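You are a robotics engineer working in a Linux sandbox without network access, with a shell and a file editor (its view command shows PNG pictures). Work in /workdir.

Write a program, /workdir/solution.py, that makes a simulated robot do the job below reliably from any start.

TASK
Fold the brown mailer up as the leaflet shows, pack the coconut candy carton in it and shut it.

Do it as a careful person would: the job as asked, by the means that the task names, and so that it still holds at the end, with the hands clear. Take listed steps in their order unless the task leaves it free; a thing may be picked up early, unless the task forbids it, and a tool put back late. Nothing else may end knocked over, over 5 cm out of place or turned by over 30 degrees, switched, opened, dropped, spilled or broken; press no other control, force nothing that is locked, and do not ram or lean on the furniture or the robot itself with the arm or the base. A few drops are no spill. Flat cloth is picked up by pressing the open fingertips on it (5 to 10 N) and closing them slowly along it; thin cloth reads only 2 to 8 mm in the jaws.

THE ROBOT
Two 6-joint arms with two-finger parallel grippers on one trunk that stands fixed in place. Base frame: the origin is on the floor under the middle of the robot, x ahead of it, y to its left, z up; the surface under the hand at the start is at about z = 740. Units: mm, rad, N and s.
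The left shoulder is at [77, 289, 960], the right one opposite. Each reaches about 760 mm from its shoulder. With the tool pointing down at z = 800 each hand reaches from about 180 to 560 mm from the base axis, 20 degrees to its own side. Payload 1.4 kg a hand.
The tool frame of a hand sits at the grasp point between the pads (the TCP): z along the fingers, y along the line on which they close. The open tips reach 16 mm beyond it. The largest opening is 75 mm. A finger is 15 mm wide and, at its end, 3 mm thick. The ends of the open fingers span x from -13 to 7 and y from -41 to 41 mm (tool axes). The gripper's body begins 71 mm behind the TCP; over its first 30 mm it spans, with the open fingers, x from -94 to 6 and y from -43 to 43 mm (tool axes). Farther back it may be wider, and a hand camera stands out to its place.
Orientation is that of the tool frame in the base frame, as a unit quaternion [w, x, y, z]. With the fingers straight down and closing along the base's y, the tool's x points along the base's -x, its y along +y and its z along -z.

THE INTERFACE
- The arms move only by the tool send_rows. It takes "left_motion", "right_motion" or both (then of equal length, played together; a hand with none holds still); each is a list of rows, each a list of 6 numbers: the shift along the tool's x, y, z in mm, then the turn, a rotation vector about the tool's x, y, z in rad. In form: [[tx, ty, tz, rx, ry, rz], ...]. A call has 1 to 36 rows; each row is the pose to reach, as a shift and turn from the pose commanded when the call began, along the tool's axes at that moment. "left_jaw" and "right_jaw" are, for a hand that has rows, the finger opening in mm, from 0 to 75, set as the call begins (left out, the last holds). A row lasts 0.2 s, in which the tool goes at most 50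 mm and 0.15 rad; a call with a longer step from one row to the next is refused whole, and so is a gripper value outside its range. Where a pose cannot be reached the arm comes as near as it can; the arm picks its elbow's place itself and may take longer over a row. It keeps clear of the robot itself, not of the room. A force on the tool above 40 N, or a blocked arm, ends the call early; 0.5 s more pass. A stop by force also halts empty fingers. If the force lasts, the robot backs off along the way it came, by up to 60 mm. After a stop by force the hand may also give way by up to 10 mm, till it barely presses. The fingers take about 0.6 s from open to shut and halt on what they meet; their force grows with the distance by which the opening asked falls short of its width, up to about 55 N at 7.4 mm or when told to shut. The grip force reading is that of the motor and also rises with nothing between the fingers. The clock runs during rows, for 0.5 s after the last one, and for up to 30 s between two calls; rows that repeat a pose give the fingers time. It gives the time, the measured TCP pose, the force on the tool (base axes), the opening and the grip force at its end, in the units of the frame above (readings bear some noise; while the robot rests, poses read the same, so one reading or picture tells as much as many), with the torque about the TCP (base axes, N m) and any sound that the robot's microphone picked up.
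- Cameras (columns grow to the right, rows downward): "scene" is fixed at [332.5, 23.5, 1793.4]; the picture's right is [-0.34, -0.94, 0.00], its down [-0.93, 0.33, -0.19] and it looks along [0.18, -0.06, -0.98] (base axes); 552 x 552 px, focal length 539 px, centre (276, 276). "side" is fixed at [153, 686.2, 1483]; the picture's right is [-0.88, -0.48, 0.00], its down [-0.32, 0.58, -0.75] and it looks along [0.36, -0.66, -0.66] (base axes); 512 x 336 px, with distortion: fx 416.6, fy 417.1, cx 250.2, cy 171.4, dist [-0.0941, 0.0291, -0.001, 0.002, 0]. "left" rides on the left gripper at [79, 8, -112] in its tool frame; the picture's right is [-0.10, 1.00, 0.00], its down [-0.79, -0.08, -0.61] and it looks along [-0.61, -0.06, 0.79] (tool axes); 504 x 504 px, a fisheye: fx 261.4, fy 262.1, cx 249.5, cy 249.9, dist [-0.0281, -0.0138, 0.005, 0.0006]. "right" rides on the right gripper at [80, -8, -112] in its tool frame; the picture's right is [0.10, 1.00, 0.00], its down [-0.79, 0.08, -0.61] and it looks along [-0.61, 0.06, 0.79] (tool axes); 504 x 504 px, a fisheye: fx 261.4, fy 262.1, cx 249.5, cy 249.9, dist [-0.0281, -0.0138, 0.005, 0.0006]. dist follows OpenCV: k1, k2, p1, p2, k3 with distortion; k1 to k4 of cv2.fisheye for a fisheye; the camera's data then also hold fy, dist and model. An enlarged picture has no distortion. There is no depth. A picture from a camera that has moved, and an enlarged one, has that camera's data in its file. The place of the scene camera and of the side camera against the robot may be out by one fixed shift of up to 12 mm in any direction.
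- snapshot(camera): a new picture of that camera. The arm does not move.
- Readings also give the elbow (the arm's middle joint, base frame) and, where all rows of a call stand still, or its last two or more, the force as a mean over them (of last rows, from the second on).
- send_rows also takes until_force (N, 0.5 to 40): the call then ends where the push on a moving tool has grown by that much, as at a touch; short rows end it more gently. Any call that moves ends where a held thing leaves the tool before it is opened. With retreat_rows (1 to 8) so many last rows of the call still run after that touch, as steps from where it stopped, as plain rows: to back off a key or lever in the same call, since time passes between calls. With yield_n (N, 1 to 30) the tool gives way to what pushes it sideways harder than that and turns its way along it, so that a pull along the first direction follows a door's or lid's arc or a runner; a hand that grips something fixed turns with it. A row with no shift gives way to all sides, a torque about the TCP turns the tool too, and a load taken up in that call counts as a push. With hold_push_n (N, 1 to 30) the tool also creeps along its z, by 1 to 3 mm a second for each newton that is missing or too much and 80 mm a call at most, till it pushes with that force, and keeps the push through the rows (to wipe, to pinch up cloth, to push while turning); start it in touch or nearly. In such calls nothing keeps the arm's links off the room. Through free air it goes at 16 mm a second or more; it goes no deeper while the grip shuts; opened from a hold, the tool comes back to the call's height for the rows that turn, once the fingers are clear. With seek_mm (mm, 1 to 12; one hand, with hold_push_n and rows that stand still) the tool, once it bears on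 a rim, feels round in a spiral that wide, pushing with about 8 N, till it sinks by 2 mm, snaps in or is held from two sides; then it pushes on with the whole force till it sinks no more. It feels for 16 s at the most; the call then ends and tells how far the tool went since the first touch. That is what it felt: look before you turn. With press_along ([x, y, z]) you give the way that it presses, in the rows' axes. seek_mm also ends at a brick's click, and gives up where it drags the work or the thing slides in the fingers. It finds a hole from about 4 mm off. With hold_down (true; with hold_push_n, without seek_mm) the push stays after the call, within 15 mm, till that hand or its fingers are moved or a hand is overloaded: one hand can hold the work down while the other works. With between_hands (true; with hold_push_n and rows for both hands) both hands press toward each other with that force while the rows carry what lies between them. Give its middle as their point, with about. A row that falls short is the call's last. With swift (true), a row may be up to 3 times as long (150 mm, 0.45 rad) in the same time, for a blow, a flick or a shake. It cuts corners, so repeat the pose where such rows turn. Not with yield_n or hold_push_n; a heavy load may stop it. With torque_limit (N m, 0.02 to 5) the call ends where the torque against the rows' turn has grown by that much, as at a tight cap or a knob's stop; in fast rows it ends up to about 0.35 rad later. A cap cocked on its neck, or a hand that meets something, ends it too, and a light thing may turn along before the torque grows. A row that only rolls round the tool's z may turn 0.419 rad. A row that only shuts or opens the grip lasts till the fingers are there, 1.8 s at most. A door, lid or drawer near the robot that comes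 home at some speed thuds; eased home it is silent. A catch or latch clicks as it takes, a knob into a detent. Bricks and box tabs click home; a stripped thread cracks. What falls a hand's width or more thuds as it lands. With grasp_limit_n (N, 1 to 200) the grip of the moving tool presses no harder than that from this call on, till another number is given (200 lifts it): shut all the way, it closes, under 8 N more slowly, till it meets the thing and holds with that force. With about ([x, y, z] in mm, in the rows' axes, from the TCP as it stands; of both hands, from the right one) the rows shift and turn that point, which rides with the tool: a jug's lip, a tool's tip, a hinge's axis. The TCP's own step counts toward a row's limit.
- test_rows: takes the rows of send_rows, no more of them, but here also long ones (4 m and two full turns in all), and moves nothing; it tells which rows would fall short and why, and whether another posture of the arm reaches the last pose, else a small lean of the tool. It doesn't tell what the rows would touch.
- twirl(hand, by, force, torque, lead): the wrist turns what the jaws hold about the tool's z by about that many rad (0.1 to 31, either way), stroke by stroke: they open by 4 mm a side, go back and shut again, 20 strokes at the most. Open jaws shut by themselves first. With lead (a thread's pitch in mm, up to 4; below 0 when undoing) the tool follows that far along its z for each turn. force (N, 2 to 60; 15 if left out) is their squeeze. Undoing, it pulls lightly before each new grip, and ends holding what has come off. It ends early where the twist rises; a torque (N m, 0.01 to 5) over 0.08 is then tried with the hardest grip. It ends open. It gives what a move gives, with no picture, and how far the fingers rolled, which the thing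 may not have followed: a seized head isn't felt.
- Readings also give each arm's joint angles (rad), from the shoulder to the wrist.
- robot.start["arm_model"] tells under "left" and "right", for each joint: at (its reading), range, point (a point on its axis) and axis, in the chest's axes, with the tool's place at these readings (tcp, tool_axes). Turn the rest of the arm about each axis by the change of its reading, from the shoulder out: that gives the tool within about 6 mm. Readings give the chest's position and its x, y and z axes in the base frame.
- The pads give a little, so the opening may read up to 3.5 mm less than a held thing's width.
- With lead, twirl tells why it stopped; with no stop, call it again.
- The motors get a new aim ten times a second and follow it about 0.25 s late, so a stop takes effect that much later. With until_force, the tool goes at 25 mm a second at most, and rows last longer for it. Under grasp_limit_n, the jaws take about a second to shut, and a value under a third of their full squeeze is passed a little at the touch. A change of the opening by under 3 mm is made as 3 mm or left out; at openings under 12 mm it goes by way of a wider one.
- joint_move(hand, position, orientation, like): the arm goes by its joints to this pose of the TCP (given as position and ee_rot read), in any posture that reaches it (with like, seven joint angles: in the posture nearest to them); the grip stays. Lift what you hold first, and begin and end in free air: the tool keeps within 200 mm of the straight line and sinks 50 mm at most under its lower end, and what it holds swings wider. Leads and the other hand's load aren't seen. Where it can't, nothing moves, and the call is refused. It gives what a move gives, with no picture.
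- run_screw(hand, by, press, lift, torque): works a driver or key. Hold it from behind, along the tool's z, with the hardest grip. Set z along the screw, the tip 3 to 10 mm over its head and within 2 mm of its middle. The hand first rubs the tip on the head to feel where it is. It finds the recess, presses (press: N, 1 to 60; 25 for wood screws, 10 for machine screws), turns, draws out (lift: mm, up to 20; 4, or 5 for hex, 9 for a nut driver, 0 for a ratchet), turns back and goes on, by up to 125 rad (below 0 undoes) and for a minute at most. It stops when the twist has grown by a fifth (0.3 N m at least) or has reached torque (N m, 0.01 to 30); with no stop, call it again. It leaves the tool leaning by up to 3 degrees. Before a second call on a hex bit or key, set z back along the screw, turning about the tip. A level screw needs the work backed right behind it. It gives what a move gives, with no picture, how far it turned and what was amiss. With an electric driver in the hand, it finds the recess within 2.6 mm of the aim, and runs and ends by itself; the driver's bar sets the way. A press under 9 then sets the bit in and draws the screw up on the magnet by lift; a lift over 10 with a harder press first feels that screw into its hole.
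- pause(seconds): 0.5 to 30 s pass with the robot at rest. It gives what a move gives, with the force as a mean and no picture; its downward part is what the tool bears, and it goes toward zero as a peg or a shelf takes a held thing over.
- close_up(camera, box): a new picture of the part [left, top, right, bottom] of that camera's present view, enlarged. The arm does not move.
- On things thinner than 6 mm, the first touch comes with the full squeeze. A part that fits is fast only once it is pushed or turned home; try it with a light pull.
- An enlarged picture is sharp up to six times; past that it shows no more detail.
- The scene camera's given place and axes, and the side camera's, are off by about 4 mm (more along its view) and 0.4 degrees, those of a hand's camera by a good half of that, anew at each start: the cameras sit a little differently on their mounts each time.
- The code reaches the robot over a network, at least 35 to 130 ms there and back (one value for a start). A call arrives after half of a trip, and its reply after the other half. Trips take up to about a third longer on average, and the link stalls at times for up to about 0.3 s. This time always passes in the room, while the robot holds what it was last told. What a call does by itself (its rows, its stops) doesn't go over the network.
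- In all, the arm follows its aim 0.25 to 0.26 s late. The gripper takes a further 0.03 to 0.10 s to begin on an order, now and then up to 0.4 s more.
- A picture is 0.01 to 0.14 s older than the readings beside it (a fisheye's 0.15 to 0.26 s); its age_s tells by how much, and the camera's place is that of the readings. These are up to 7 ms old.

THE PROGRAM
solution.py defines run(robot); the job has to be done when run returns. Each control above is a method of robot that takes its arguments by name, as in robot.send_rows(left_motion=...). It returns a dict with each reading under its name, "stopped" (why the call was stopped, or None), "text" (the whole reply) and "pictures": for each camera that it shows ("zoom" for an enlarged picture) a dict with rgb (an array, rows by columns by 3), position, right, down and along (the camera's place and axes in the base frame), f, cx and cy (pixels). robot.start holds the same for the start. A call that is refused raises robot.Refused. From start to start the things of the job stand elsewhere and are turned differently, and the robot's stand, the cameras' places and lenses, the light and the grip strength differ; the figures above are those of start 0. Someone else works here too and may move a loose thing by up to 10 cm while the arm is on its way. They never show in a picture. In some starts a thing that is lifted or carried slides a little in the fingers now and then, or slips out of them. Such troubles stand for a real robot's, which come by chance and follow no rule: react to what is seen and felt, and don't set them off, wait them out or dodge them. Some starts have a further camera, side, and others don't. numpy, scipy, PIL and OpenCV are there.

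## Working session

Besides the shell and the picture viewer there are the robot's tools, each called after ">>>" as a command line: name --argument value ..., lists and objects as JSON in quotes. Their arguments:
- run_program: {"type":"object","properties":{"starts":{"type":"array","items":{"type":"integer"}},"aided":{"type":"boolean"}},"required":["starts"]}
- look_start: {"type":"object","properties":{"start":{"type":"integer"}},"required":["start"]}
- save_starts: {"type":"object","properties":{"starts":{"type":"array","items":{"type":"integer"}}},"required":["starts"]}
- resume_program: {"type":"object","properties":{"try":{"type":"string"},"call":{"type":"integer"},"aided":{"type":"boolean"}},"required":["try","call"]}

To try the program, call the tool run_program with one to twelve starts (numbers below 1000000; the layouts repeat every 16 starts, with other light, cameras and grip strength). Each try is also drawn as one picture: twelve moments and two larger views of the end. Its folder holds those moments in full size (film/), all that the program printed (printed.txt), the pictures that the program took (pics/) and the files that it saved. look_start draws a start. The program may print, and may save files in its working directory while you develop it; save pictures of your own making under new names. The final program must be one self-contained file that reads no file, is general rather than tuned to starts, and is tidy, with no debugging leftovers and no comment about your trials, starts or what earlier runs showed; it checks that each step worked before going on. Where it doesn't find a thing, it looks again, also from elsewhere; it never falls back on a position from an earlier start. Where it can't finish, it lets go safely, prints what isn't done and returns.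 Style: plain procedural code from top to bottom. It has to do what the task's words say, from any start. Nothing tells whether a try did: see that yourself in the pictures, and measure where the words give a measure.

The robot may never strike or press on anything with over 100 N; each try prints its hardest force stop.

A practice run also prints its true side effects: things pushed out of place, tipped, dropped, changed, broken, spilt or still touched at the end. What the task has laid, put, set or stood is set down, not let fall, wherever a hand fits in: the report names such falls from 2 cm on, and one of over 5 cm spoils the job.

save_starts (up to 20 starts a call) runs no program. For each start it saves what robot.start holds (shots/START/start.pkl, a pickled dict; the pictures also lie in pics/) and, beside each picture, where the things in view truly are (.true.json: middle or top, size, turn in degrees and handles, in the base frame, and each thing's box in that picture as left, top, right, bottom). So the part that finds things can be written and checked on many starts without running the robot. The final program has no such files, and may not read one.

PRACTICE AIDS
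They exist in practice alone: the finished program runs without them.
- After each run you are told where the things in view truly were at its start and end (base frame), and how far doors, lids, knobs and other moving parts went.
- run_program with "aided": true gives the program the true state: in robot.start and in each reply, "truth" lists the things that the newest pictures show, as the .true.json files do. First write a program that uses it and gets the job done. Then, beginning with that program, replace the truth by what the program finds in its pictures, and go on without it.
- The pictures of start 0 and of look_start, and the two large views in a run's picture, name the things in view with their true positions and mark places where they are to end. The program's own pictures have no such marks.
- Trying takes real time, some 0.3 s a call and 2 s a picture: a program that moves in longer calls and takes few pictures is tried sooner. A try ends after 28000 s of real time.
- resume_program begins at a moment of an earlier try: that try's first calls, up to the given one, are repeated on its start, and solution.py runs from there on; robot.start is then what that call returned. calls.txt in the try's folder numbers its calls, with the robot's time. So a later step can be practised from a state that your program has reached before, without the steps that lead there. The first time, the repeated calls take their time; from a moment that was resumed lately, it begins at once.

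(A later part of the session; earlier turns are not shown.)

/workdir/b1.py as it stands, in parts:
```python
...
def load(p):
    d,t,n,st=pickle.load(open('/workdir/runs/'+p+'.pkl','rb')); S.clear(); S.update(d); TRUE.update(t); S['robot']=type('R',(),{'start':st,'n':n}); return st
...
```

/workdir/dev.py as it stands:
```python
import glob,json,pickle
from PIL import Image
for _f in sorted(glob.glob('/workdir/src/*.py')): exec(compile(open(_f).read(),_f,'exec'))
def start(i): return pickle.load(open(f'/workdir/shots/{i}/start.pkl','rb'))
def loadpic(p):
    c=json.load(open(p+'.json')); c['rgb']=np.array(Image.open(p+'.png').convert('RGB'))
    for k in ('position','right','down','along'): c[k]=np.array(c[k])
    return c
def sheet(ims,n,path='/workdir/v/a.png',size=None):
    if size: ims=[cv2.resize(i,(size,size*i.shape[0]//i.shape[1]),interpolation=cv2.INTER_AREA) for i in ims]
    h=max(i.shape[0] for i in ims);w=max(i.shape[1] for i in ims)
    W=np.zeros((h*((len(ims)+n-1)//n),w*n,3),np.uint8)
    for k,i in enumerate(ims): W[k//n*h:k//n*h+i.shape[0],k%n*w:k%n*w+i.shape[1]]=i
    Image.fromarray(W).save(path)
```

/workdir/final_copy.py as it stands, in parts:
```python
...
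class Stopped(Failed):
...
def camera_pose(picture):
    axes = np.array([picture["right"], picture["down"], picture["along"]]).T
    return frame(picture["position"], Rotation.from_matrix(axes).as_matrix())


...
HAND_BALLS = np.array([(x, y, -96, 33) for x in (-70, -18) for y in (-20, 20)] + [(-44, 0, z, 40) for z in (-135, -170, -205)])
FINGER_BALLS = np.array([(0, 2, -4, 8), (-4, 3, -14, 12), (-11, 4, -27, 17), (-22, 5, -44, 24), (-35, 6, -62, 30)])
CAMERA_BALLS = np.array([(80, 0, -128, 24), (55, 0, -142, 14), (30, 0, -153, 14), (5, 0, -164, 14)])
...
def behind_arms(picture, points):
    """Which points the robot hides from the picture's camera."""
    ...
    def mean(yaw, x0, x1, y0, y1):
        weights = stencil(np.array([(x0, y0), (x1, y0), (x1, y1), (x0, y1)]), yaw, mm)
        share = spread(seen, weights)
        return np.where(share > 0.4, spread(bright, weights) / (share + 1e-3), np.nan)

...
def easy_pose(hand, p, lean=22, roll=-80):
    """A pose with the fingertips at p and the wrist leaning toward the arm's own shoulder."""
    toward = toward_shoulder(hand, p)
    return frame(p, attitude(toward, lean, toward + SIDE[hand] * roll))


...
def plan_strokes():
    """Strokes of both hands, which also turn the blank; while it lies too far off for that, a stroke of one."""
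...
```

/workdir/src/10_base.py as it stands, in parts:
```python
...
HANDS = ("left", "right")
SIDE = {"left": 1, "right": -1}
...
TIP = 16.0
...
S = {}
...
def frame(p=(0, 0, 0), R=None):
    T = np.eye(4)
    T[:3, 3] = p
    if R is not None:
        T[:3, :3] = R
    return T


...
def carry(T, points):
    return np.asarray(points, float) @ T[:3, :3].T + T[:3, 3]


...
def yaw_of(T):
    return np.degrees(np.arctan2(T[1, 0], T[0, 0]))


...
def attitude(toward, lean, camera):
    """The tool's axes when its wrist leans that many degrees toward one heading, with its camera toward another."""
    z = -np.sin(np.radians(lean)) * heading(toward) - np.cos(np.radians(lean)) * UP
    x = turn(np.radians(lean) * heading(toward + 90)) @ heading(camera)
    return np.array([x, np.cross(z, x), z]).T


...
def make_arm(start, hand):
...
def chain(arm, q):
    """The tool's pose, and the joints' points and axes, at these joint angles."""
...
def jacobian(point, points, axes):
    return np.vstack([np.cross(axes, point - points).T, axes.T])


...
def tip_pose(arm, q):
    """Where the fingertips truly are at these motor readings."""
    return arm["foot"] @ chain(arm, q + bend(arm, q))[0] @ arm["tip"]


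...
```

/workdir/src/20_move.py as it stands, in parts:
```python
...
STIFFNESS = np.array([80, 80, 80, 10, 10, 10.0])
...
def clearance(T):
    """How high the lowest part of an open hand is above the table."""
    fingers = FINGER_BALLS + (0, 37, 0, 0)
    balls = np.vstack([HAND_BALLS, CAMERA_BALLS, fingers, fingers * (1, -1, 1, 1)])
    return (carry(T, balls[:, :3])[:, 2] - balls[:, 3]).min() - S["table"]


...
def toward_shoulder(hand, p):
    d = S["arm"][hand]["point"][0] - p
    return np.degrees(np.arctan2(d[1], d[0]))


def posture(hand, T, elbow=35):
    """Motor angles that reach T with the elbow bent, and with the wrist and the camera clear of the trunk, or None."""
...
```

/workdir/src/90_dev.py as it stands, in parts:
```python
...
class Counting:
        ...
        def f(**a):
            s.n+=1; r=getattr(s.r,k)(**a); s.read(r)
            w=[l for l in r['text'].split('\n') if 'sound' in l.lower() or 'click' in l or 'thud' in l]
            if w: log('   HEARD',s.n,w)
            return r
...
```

```bash
cd /workdir && cat > t6.py <<'E'
from dev import *
class R:
    def __init__(s,st): s.start=st
def setup(i):
    st=start(i); S.clear()
    S.update({"robot":R(st),"reply":st,"arm":{h:make_arm(st,h) for h in HANDS},"table":740.,"scene":np.eye(4)})
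    return st
def balls(hand,q):
    T=tip_pose(S['arm'][hand],q)
    fingers = FINGER_BALLS + (0, 37, 0, 0)
    b=np.vstack([HAND_BALLS,fingers,fingers*(1,-1,1,1),CAMERA_BALLS]); b=np.c_[carry(T,b[:,:3]),b[:,3]]
    j=chain(S['arm'][hand],q)[1]
    return np.vstack([b]+[np.c_[np.linspace(j[i],j[i+1],n),np.full(n,48)] for i,n in((1,8),(2,8),(3,3))])
grid=np.mgrid[250:651:20,-250:451:20,740:741].reshape(3,-1).T.astype(float)
if __name__=='__main__':
  for i in sorted(int(f.split('/')[-1]) for f in glob.glob('/workdir/shots/*')):
    st=setup(i); c=st['pictures']['scene']; out=[]
    for h in HANDS:
        row=[]
        for x,y,z in ((270,400,210),(170,500,210),(60,560,210),(330,560,210),(290,130,210),(300,300,330)):
            p=np.array([x,SIDE[h]*y,740+z]); q=posture(h,frame(p,attitude(toward_shoulder(h,p) if x!=270 else 180,5,toward_shoulder(h,p) if x!=270 else 180)))
            row.append(-1 if q is None else int(100*behind_arms(dict(pose=camera_pose(c),balls=balls(h,q)),grid).mean()))
        out.append(row)
    if max(out[0][0],out[1][0])>6: print(i,np.round(c['position']),out)
E
python t6.py
```

```text
15 [ 216.  798. 1366.] [[43, 10, 0, 74, 1, -1], [0, 0, 0, 0, 0, -1]]
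19 [ 296.  367. 1742.] [[7, 0, 0, 0, 17, -1], [0, 0, 0, 0, 2, -1]]
124 [ 193.  552. 1499.] [[48, 0, 0, 22, 17, -1], [0, 0, 0, 0, 0, -1]]
222 [ 183. -542. 1506.] [[0, 0, 0, 0, 4, -1], [32, 0, 0, 3, 42, -1]]
```

```bash
cd /workdir && python - <<'E'
from dev import *
ims=[]
for i in (15,124,222,19):
    st=start(i); ims+= [st['pictures']['scene']['rgb'],st['pictures']['side']['rgb']] if 'side' in st['pictures'] else [st['pictures']['scene']['rgb']]
for i in (1,8,10,20): ims.append(start(i)['pictures']['side']['rgb'])
sheet(ims,4,size=440)
E
```

```text
(no output)
```

View /workdir/v/a.png

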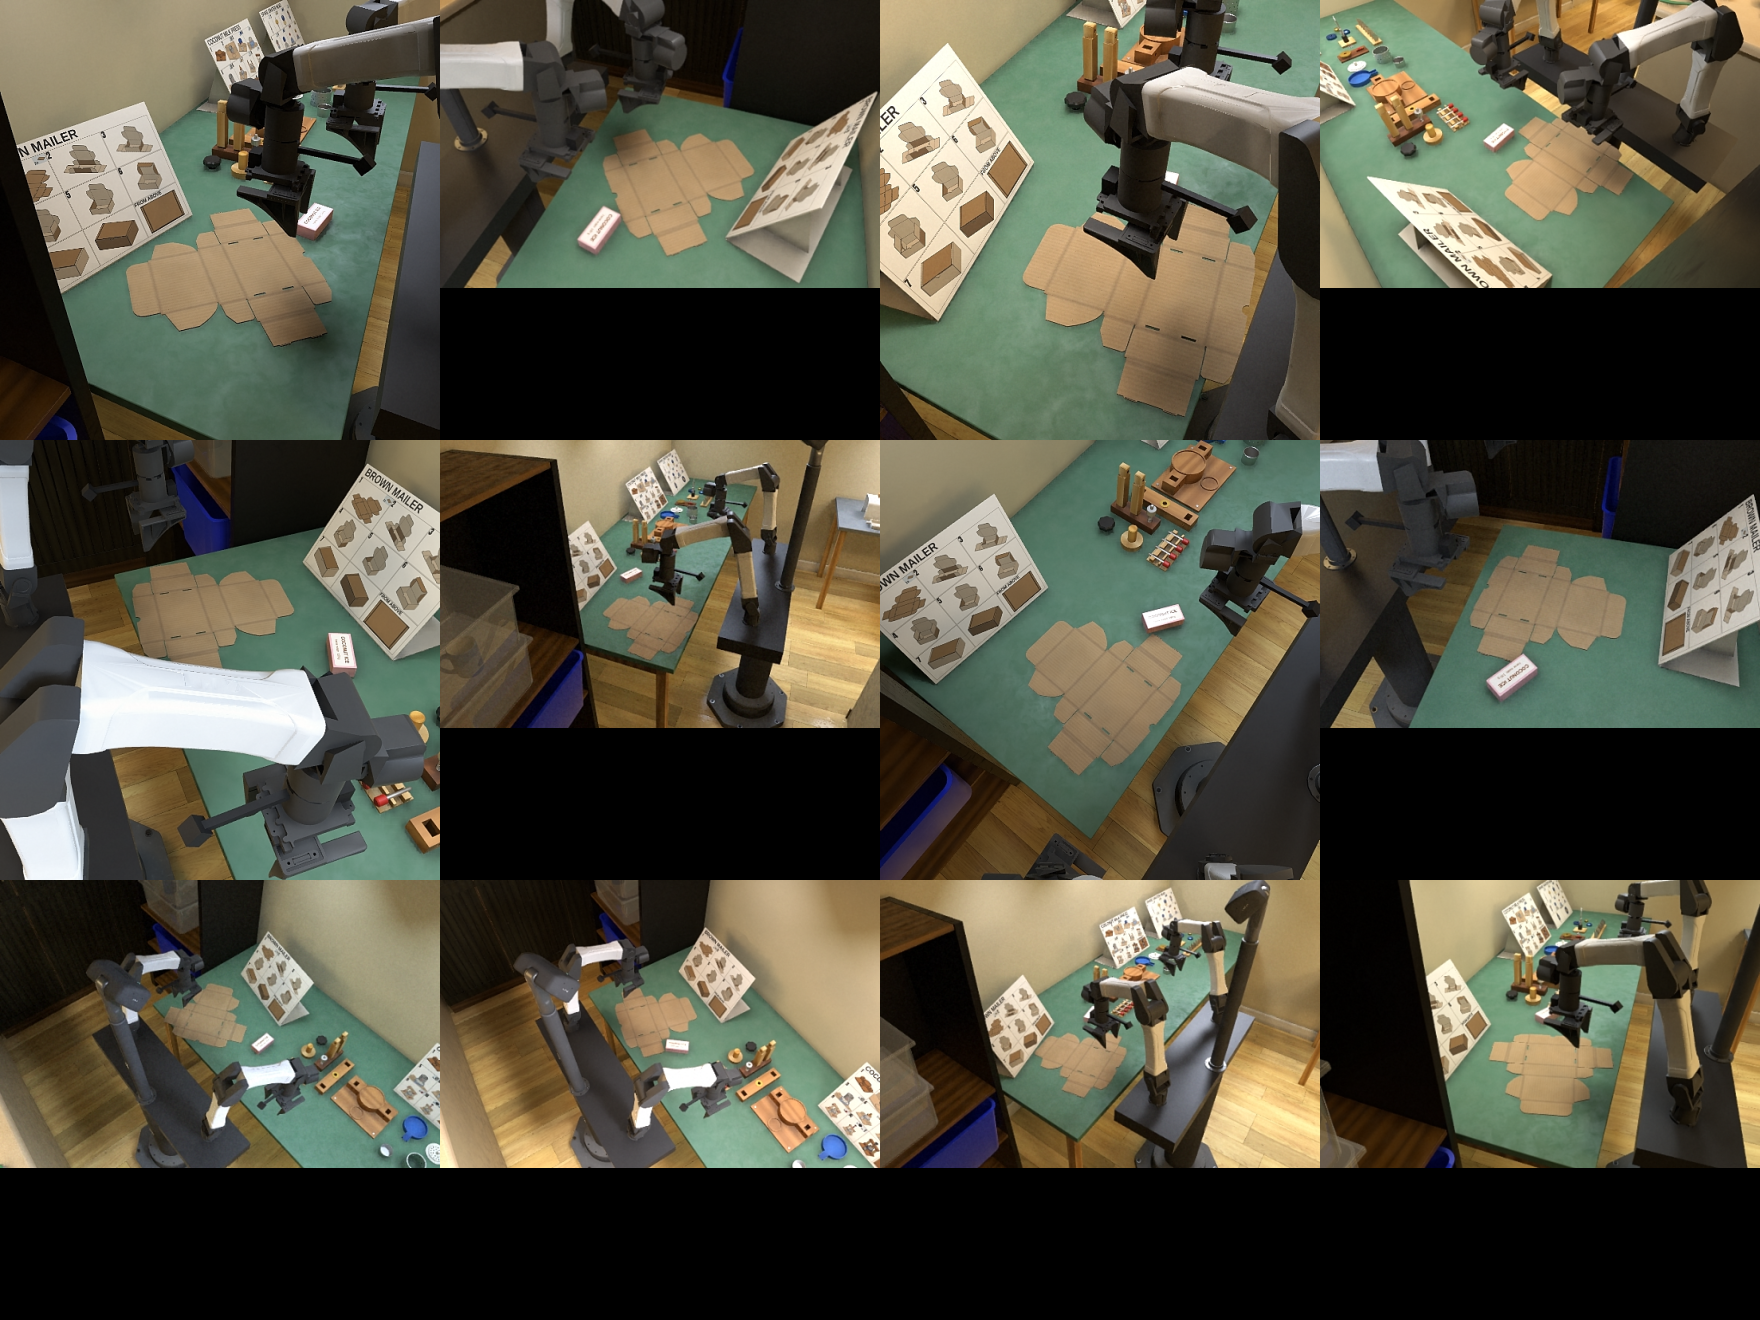

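```bash
cd /workdir && grep -h -B2 -A3 "short by" runs/061_*/log.txt | cut -c1-260 | head -50; ls runs/061_start127 | head -8; sed -n '536,548p' runs/061_start127/calls.txt | cut -c1-250
```

```text
rolled r 12,-45,73.0 F2,-3,1 lid=79 tuck=99 447,-39,741 -91
holds l -95,-7,50.2 F-0,-2,3  
, approached as far as the arm can: row 8 (row 8: joint 4 at its end (1 is at the shoulder); short by 27.0 mm and 0.035 rad)
right_position: [377.7, -
RETRY Stopped a move ended early: out of reach
  short left 0.2 8.2 [-12.  52.  71.  85.  11. -38.]
--
look70 0.38 [err -0.0 -0.3 0.1 ] l -133,-162,211.8 F2,-1,-1  
look79 0.34 [err -0.5 1.6 0.3 ] l -316,-153,210.8 F1,0,-3  342,53,741 -103
, approached as far as the arm can: row 24 (row 24: the arm would meet the robot's body; short by 3.0 mm and 0.017 rad)
left joints allow a turn about
RETRY Stopped a move ended early: out of reach
look96 0.34 [err -0.5 1.6 0.3 ] l -316,-154,208.2 F2,-3,-3  
--
rolled r 12,-44,72.2 F2,-3,1 lid=80 tuck=98 451,-36,741 -87
holds l -95,-5,50.8 F-0,-2,3  
, approached as far as the arm can: row 8 (row 8: joint 4 at its end (1 is at the shoulder); short by 20.0 mm and 0.0 rad)
right_position: [382.9, -58
RETRY Stopped a move ended early: out of reach
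  short left 0.2 8.4 [-13.  50.  75.  85.  11. -40.]
--
gripped 51.3 r 424,-88,15.0 F0,3,-1  
look536 0.34 [err -1.2 0.7 0.4 lid -1/-0] l -214,-77,158.2 F-2,-2,-0  
, approached as far as the arm can: row 1 (row 1: the arm can't take that pose from this posture; short by 0.0 mm and 0.07 rad)
right joints allow a t
RETRY Stopped a move ended early: out of reach
look557 0.31 [err -0.6 1.5 -0.0 lid -1/-1] l -300,-75,190.2 F2,-5,-1 front=89 lid=-1 433,-8,741 -90
calls.txt
film
film.png
log.txt
look067.pkl
look076.pkl
look085.pkl
look094.pkl
536 803.6 s close_up
537 807.8 s send_rows
538 809.0 s send_rows
539 809.7 s send_rows
540 810.5 s send_rows
541 811.3 s send_rows
542 812.5 s send_rows
543 814.3 s send_rows
544 815.5 s send_rows
545 816.9 s send_rows
546 817.6 s send_rows
547 818.8 s send_rows
548 820.2 s send_rows
```

```bash
cd /workdir && grep -h "short by\|falls short\|fell short" -r runs/0[3-6]*/log.txt runs/0[3-6]*/printed.txt runs/0[3-6]*/calls.txt 2>/dev/null | cut -c1-300 | sort | uniq -c | sort -rn | head -30; cat sm.sh; cat final.py
```

```text
      1 not done: a move ended early: , approached as far as the arm can: row 9 (row 9: the arm would meet the robot's body; short by 26.0 mm and 0.0 rad)
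      1 not done: a move ended early: , approached as far as the arm can: row 7 (row 7: the arm would meet the robot's body; short by 25.0 mm and 0.017 rad)
      1 not done: a move ended early: , approached as far as the arm can: row 11 (row 11: the arm would meet the robot's body; short by 6.0 mm and 0.017 rad)
      1 FAILED a move ended early: , approached as far as the arm can: row 9 (row 9: the arm would meet the robot's body; short by 26.0 mm and 0.0 rad)
      1 FAILED a move ended early: , approached as far as the arm can: row 7 (row 7: the arm would meet the robot's body; short by 25.0 mm and 0.017 rad)
      1 FAILED a move ended early: , approached as far as the arm can: row 11 (row 11: the arm would meet the robot's body; short by 6.0 mm and 0.017 rad)
      1 , approached as far as the arm can: row 8 (row 8: joint 4 at its end (1 is at the shoulder); short by 27.0 mm and 0.035 rad)
      1 , approached as far as the arm can: row 8 (row 8: joint 4 at its end (1 is at the shoulder); short by 20.0 mm and 0.0 rad)
      1 , approached as far as the arm can: row 24 (row 24: the arm would meet the robot's body; short by 3.0 mm and 0.017 rad)
      1 , approached as far as the arm can: row 1 (row 1: the arm can't take that pose from this posture; short by 0.0 mm and 0.07 rad)
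#!/bin/bash
# summary of a run's logs
for f in runs/$1_*/log.txt; do echo "=== $f $(grep '^== s' $f | tail -1)"; awk '/^## /{s=$2" "$3} /^RETRY|^FAILED/{print "  ["s"] "substr($0,1,110)}' $f; done
import glob,re,subprocess
s=''.join(open(f).read() for f in sorted(glob.glob('/workdir/src/[1-8]*.py')))
s=''.join(l for l in s.splitlines(True) if not re.match(r'\s*(note|record|checkpoint)\(',l))
open('/workdir/solution.py','w').write(s); open('/workdir/final_copy.py','w').write(s)
import ast; ast.parse(s); assert not re.search(r'TRUE|note\(|record\(|checkpoint|RESUME|pickle|open\(',s)
print(subprocess.run(['python','-m','pyflakes','/workdir/solution.py'],capture_output=True,text=True).stdout, len(s.splitlines()),'lines; longest',max(map(len,s.splitlines())))
```

```bash
cd /workdir && awk '/^## 3/,/^## 4/' runs/061_start120/log.txt | cut -c1-200; ls runs/061_start120 | tr '\n' ' ' | cut -c1-600; cat t4.py
```

```text
## 3 place_blank ()
look70 0.38 [err -0.0 -0.3 0.1 ] l -133,-162,211.8 F2,-1,-1  
look79 0.34 [err -0.5 1.6 0.3 ] l -316,-153,210.8 F1,0,-3  342,53,741 -103
, approached as far as the arm can: row 24 (row 24: the arm would meet the robot's body; short by 3.0 mm and 0.017 rad)
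left joints allow a turn about
RETRY Stopped a move ended early: out of reach
look96 0.34 [err -0.5 1.6 0.3 ] l -316,-154,208.2 F2,-3,-3  
look105 0.35 [err 0.3 2.0 0.1 ] l -359,-4,210.4 F1,-0,-3  335,45,742 -80
look114 0.34 [err -0.2 1.8 0.8 ] l -342,118,211.0 F-0,-1,-2  336,44,742 -62
look123 0.32 [err 1.5 2.1 0.0 ] l -237,288,209.9 F1,-1,-3  313,30,742 -33

RETRY Stopped a move ended early: stopped in row 19 (right hand): the force on the tool passed its limit at 40 N (the readings are from after the stop); the commanded pose is now the measured one
look142 0.31 [err 1.7 1.8 0.9 ] l -160,367,209.1 F1,-0,0  325,-5,742 -16
look151 0.35 [err 1.8 2.1 0.4 ] l -124,410,210.2 F0,-1,-3  395,-16,742 -1
look160 0.35 [err 1.4 1.7 0.9 ] l -121,404,210.8 F-1,-1,-2  419,-2,742 1
== s3 call 160 t 298
## 4 calibrate (10,)
calls.txt film film.png held.pkl log.txt look070.pkl look079.pkl look096.pkl look105.pkl look114.pkl look123.pkl look142.pkl look151.pkl look160.pkl look231.pkl look238.pkl look252.pkl look265.pkl look270.pkl look291.pkl look309.pkl look315.pkl look324.pkl look342.pkl look356.pkl look367.pkl look379.pkl look384.pkl look397.pkl look409.pkl look421.pkl look425.pkl look438.pkl look443.pkl look455.pkl look459.pkl look471.pkl look484.pkl look491.pkl look506.pkl look516.pkl look521.pkl look536.pkl look551.pkl look560.pkl look565.pkl look583.pkl look594.pkl look608.pkl look625.pkl look639.pkl look644
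from dry2 import *
import dev
L=[(446,54,-34,255),(432,208,-57,283),(447,73,-14,293),(446,87,-94,297),(486,28,13,240),(438,118,-105,293),(319,108,-55,207),(473,204,-88,290),(402,228,-104,250),(439,176,-51,250),(442,178,-78,237),(443,19,-85,362),(287,41,-82,198),(409,-20,-125,250),(420,320,-98,285),(438,109,-49,195)]
_gb=dev.glide_both; last={}
def gb(st,j=None):
    _gb(st,j)
    if len(next(iter(st.values())))>5:
        for h,s in st.items(): last[h]=(s[1][:3,3],s[-4][0][:3,3]*0+s[3+13][0][:3,3]); a,b=last[h]; last[h]=(a+(b-a)/4,a+(b-a)*3/4)
dev.glide_both=gb
for i,(x,y,yaw,e) in enumerate(L):
    S['box']=flat_pose(x,y,yaw,S['table']); S['edge']=e; out=[]
    print('#',i)
    try:
        for k in range(12):
            step_aside(*HANDS)
            if abs(wrap(yaw_of(S["box"]))) < 5 and apart(S["box"], blank_goal())[0] < 14: break
            last.clear(); slide_blank()
            if len(last)==2:
                a=last['left'][0]-last['right'][0]; b=last['left'][1]-last['right'][1]
                d=np.degrees(np.arctan2(b[1],b[0])-np.arctan2(a[1],a[0]))
                m0=(last['left'][0]+last['right'][0])/2; m1=(last['left'][1]+last['right'][1])/2
                S['box']=frame(m1*(1,1,0))@frame(R=about('z',d))@frame(-m0*(1,1,0))@S['box']
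            else:
                a,b=next(iter(last.values())); S['box']=frame((b-a)*(1,1,0))@S['box']
            out.append('%d:%.0f,%.0f,%.0f'%(len(last),*S['box'][:2,3],yaw_of(S['box'])))
    except Failed as e: out.append(str(e))
    print('   ',out)
```

```bash
cd /workdir && cat > t7.py <<'E'
from dev import *
d,t,n,s0=pickle.load(open('runs/061_start120/s2.pkl','rb')); S.update(d)
L=pickle.load(open('runs/061_start120/look123.pkl','rb')); S['box']=L['est'][0]
print(S['edge'],S['box'][:3,3],yaw_of(S['box']))
w=plan_strokes(); print(w)
for h in w:
    for p in np.linspace(*w[h],5):
        T=easy_pose(h,p); q=posture(h,T); print(h,p,np.degrees(q),(T@S['arm'][h]['camera'])[:3,3],clearance(T))
E
python t7.py; sed -n '123,135p' runs/061_start120/calls.txt
```

```text
248.0 [313.2  33.9 740.9] -32.58526455993958
{'left': array([[440.3, 253.5, 743.9],
       [367.9, 235.5, 743.9]]), 'right': array([[290.1, -53.7, 743.9],
       [562. , -46.1, 743.9]])}
left [440.3 253.5 743.9] [ 15.5  29.1 128.6  -1.3  92.7 -72.6] [398.5 338.  857. ] -15.678968205226624
left [422.2 249.  743.9] [ 17.   26.7 133.   -3.4  92.8 -72.2] [382.  334.3 857. ] -15.678968205226624
left [404.1 244.5 743.9] [ 18.6  24.3 137.3  -5.3  93.  -71.8] [365.6 330.6 857. ] -15.678968205226624
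left [386.  240.  743.9] [ 20.5  22.  141.5  -7.1  93.2 -71.2] [349.4 326.9 857. ] -15.678968205226624
left [367.9 235.5 743.9] [ 22.5  19.7 145.5  -8.8  93.4 -70.7] [333.5 323.2 857. ] -15.678968205226624
right [290.1 -53.7 743.9] [ 54.5  23.3 140.2  -4.4  90.9 -74.8] [ 309.9 -147.6  858.2] -15.678968205226624
right [358.1 -51.8 743.9] [ 45.9  30.3 127.2   1.6  90.4 -76.1] [ 366.  -147.4  858.2] -15.678968205226624
right [426.  -49.9 743.9] [ 39.4  38.3 111.9   8.9  90.1 -77.1] [ 424.8 -145.8  858.2] -15.678968205226624
right [494.  -48.  743.9] [ 34.4  47.7  93.4  18.   89.9 -77.9] [ 485.8 -143.6  858.2] -15.678968205226624
right [562.  -46.1 743.9] [ 30.4  59.7  69.3  30.   89.7 -78.5] [ 548.2 -141.   858.2] -15.678968205226624
123 224.4 s close_up
124 230.8 s send_rows
125 231.8 s send_rows
126 236.2 s send_rows
127 237.4 s send_rows
128 239.0 s send_rows
129 241.1 s send_rows
130 242.4 s send_rows
131 243.8 s send_rows
132 245.9 s send_rows
133 249.9 s send_rows
134 254.2 s send_rows
135 255.1 s joint_move
```

```bash
cd /workdir && cat >> t7.py <<'E'
for p in ((290,-54),(330,-54),(400,-50),(480,-50),(560,-50),(290,-200),(400,-200)):
    T=easy_pose('right',np.array([*p,744.])); q=posture('right',T); F,pts,ax=chain(S['arm']['right'],q)
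    J=jacobian(carry(F,(0,0,TIP)),pts,ax)[:3]/1000; K=np.linalg.inv(J@np.diag(1/STIFFNESS)@J.T)/1000
    print(p,np.round(K*100))
E
python t7.py | tail -21
```

```text
left [367.9 235.5 743.9] [ 22.5  19.7 145.5  -8.8  93.4 -70.7] [333.5 323.2 857. ] -15.678968205226624
right [290.1 -53.7 743.9] [ 54.5  23.3 140.2  -4.4  90.9 -74.8] [ 309.9 -147.6  858.2] -15.678968205226624
right [358.1 -51.8 743.9] [ 45.9  30.3 127.2   1.6  90.4 -76.1] [ 366.  -147.4  858.2] -15.678968205226624
right [426.  -49.9 743.9] [ 39.4  38.3 111.9   8.9  90.1 -77.1] [ 424.8 -145.8  858.2] -15.678968205226624
right [494.  -48.  743.9] [ 34.4  47.7  93.4  18.   89.9 -77.9] [ 485.8 -143.6  858.2] -15.678968205226624
right [562.  -46.1 743.9] [ 30.4  59.7  69.3  30.   89.7 -78.5] [ 548.2 -141.   858.2] -15.678968205226624
(290, -54) [[ 44.   9. -61.]
 [  9.  21. -33.]
 [-61. -33. 143.]]
(330, -54) [[ 40.   6. -51.]
 [  6.  19. -25.]
 [-51. -25. 115.]]
(400, -50) [[ 34.   4. -38.]
 [  4.  17. -15.]
 [-38. -15.  78.]]
(480, -50) [[ 29.   3. -29.]
 [  3.  15. -10.]
 [-29. -10.  53.]]
(560, -50) [[ 27.   3. -22.]
 [  3.  14.  -7.]
 [-22.  -7.  38.]]Traceback (most recent call last):
  File "/workdir/t7.py", line 10, in <module>
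    T=easy_pose('right',np.array([*p,744.])); q=posture('right',T); F,pts,ax=chain(S['arm']['right'],q)
                                                                             ~~~~~^^^^^^^^^^^^^^^^^^^^^
  File "/workdir/src/10_base.py", line 125, in chain
    for point, axis, angle in zip(arm["point"], arm["axis"], q - arm["at"]):
                                                             ~~^~~~~~~~~~~
TypeError: unsupported operand type(s) for -: 'NoneType' and 'float'
```

```bash
cd /workdir && python - <<'E'
import json,glob
for i in range(16):
    seen={}
    for k in glob.glob('shots/*'):
        if int(k.split('/')[1])%16==i:
            for f in glob.glob(k+'/pics/*.true.json'):
                d=json.load(open(f)); d=d if isinstance(d,list) else d.get('things',d)
                for t in d:
                    c=t.get('centre') or t.get('middle') or t.get('top')
                    if c and not t['name'].startswith(('brown mailer','coconut candy')) and -420<c[1]<500 and c[0]<900: seen[t['name']]=(c[:2],t.get('size'),t.get('yaw'))
    print(i,[(n[:12],*[round(x) for x in v[0]]) for n,v in seen.items() if 'pin' not in n or 'rest' in n])
print(seen)
E
```

```text
0 []
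1 []
2 [('pin rest', 610, -400)]
3 [('pin rest', 610, -400)]
4 [('pin rest', 560, -350)]
5 []
6 []
7 [('pin rest', 610, -300)]
8 [('pin rest', 560, -250)]
9 [('pin rest', 560, -300)]
10 []
11 []
12 []
13 []
14 [('pin rest', 610, -250)]
15 []
{'cross pin': ([511.0, -246.0], [18.0, 18.0, 76.0], -90.0)}
```

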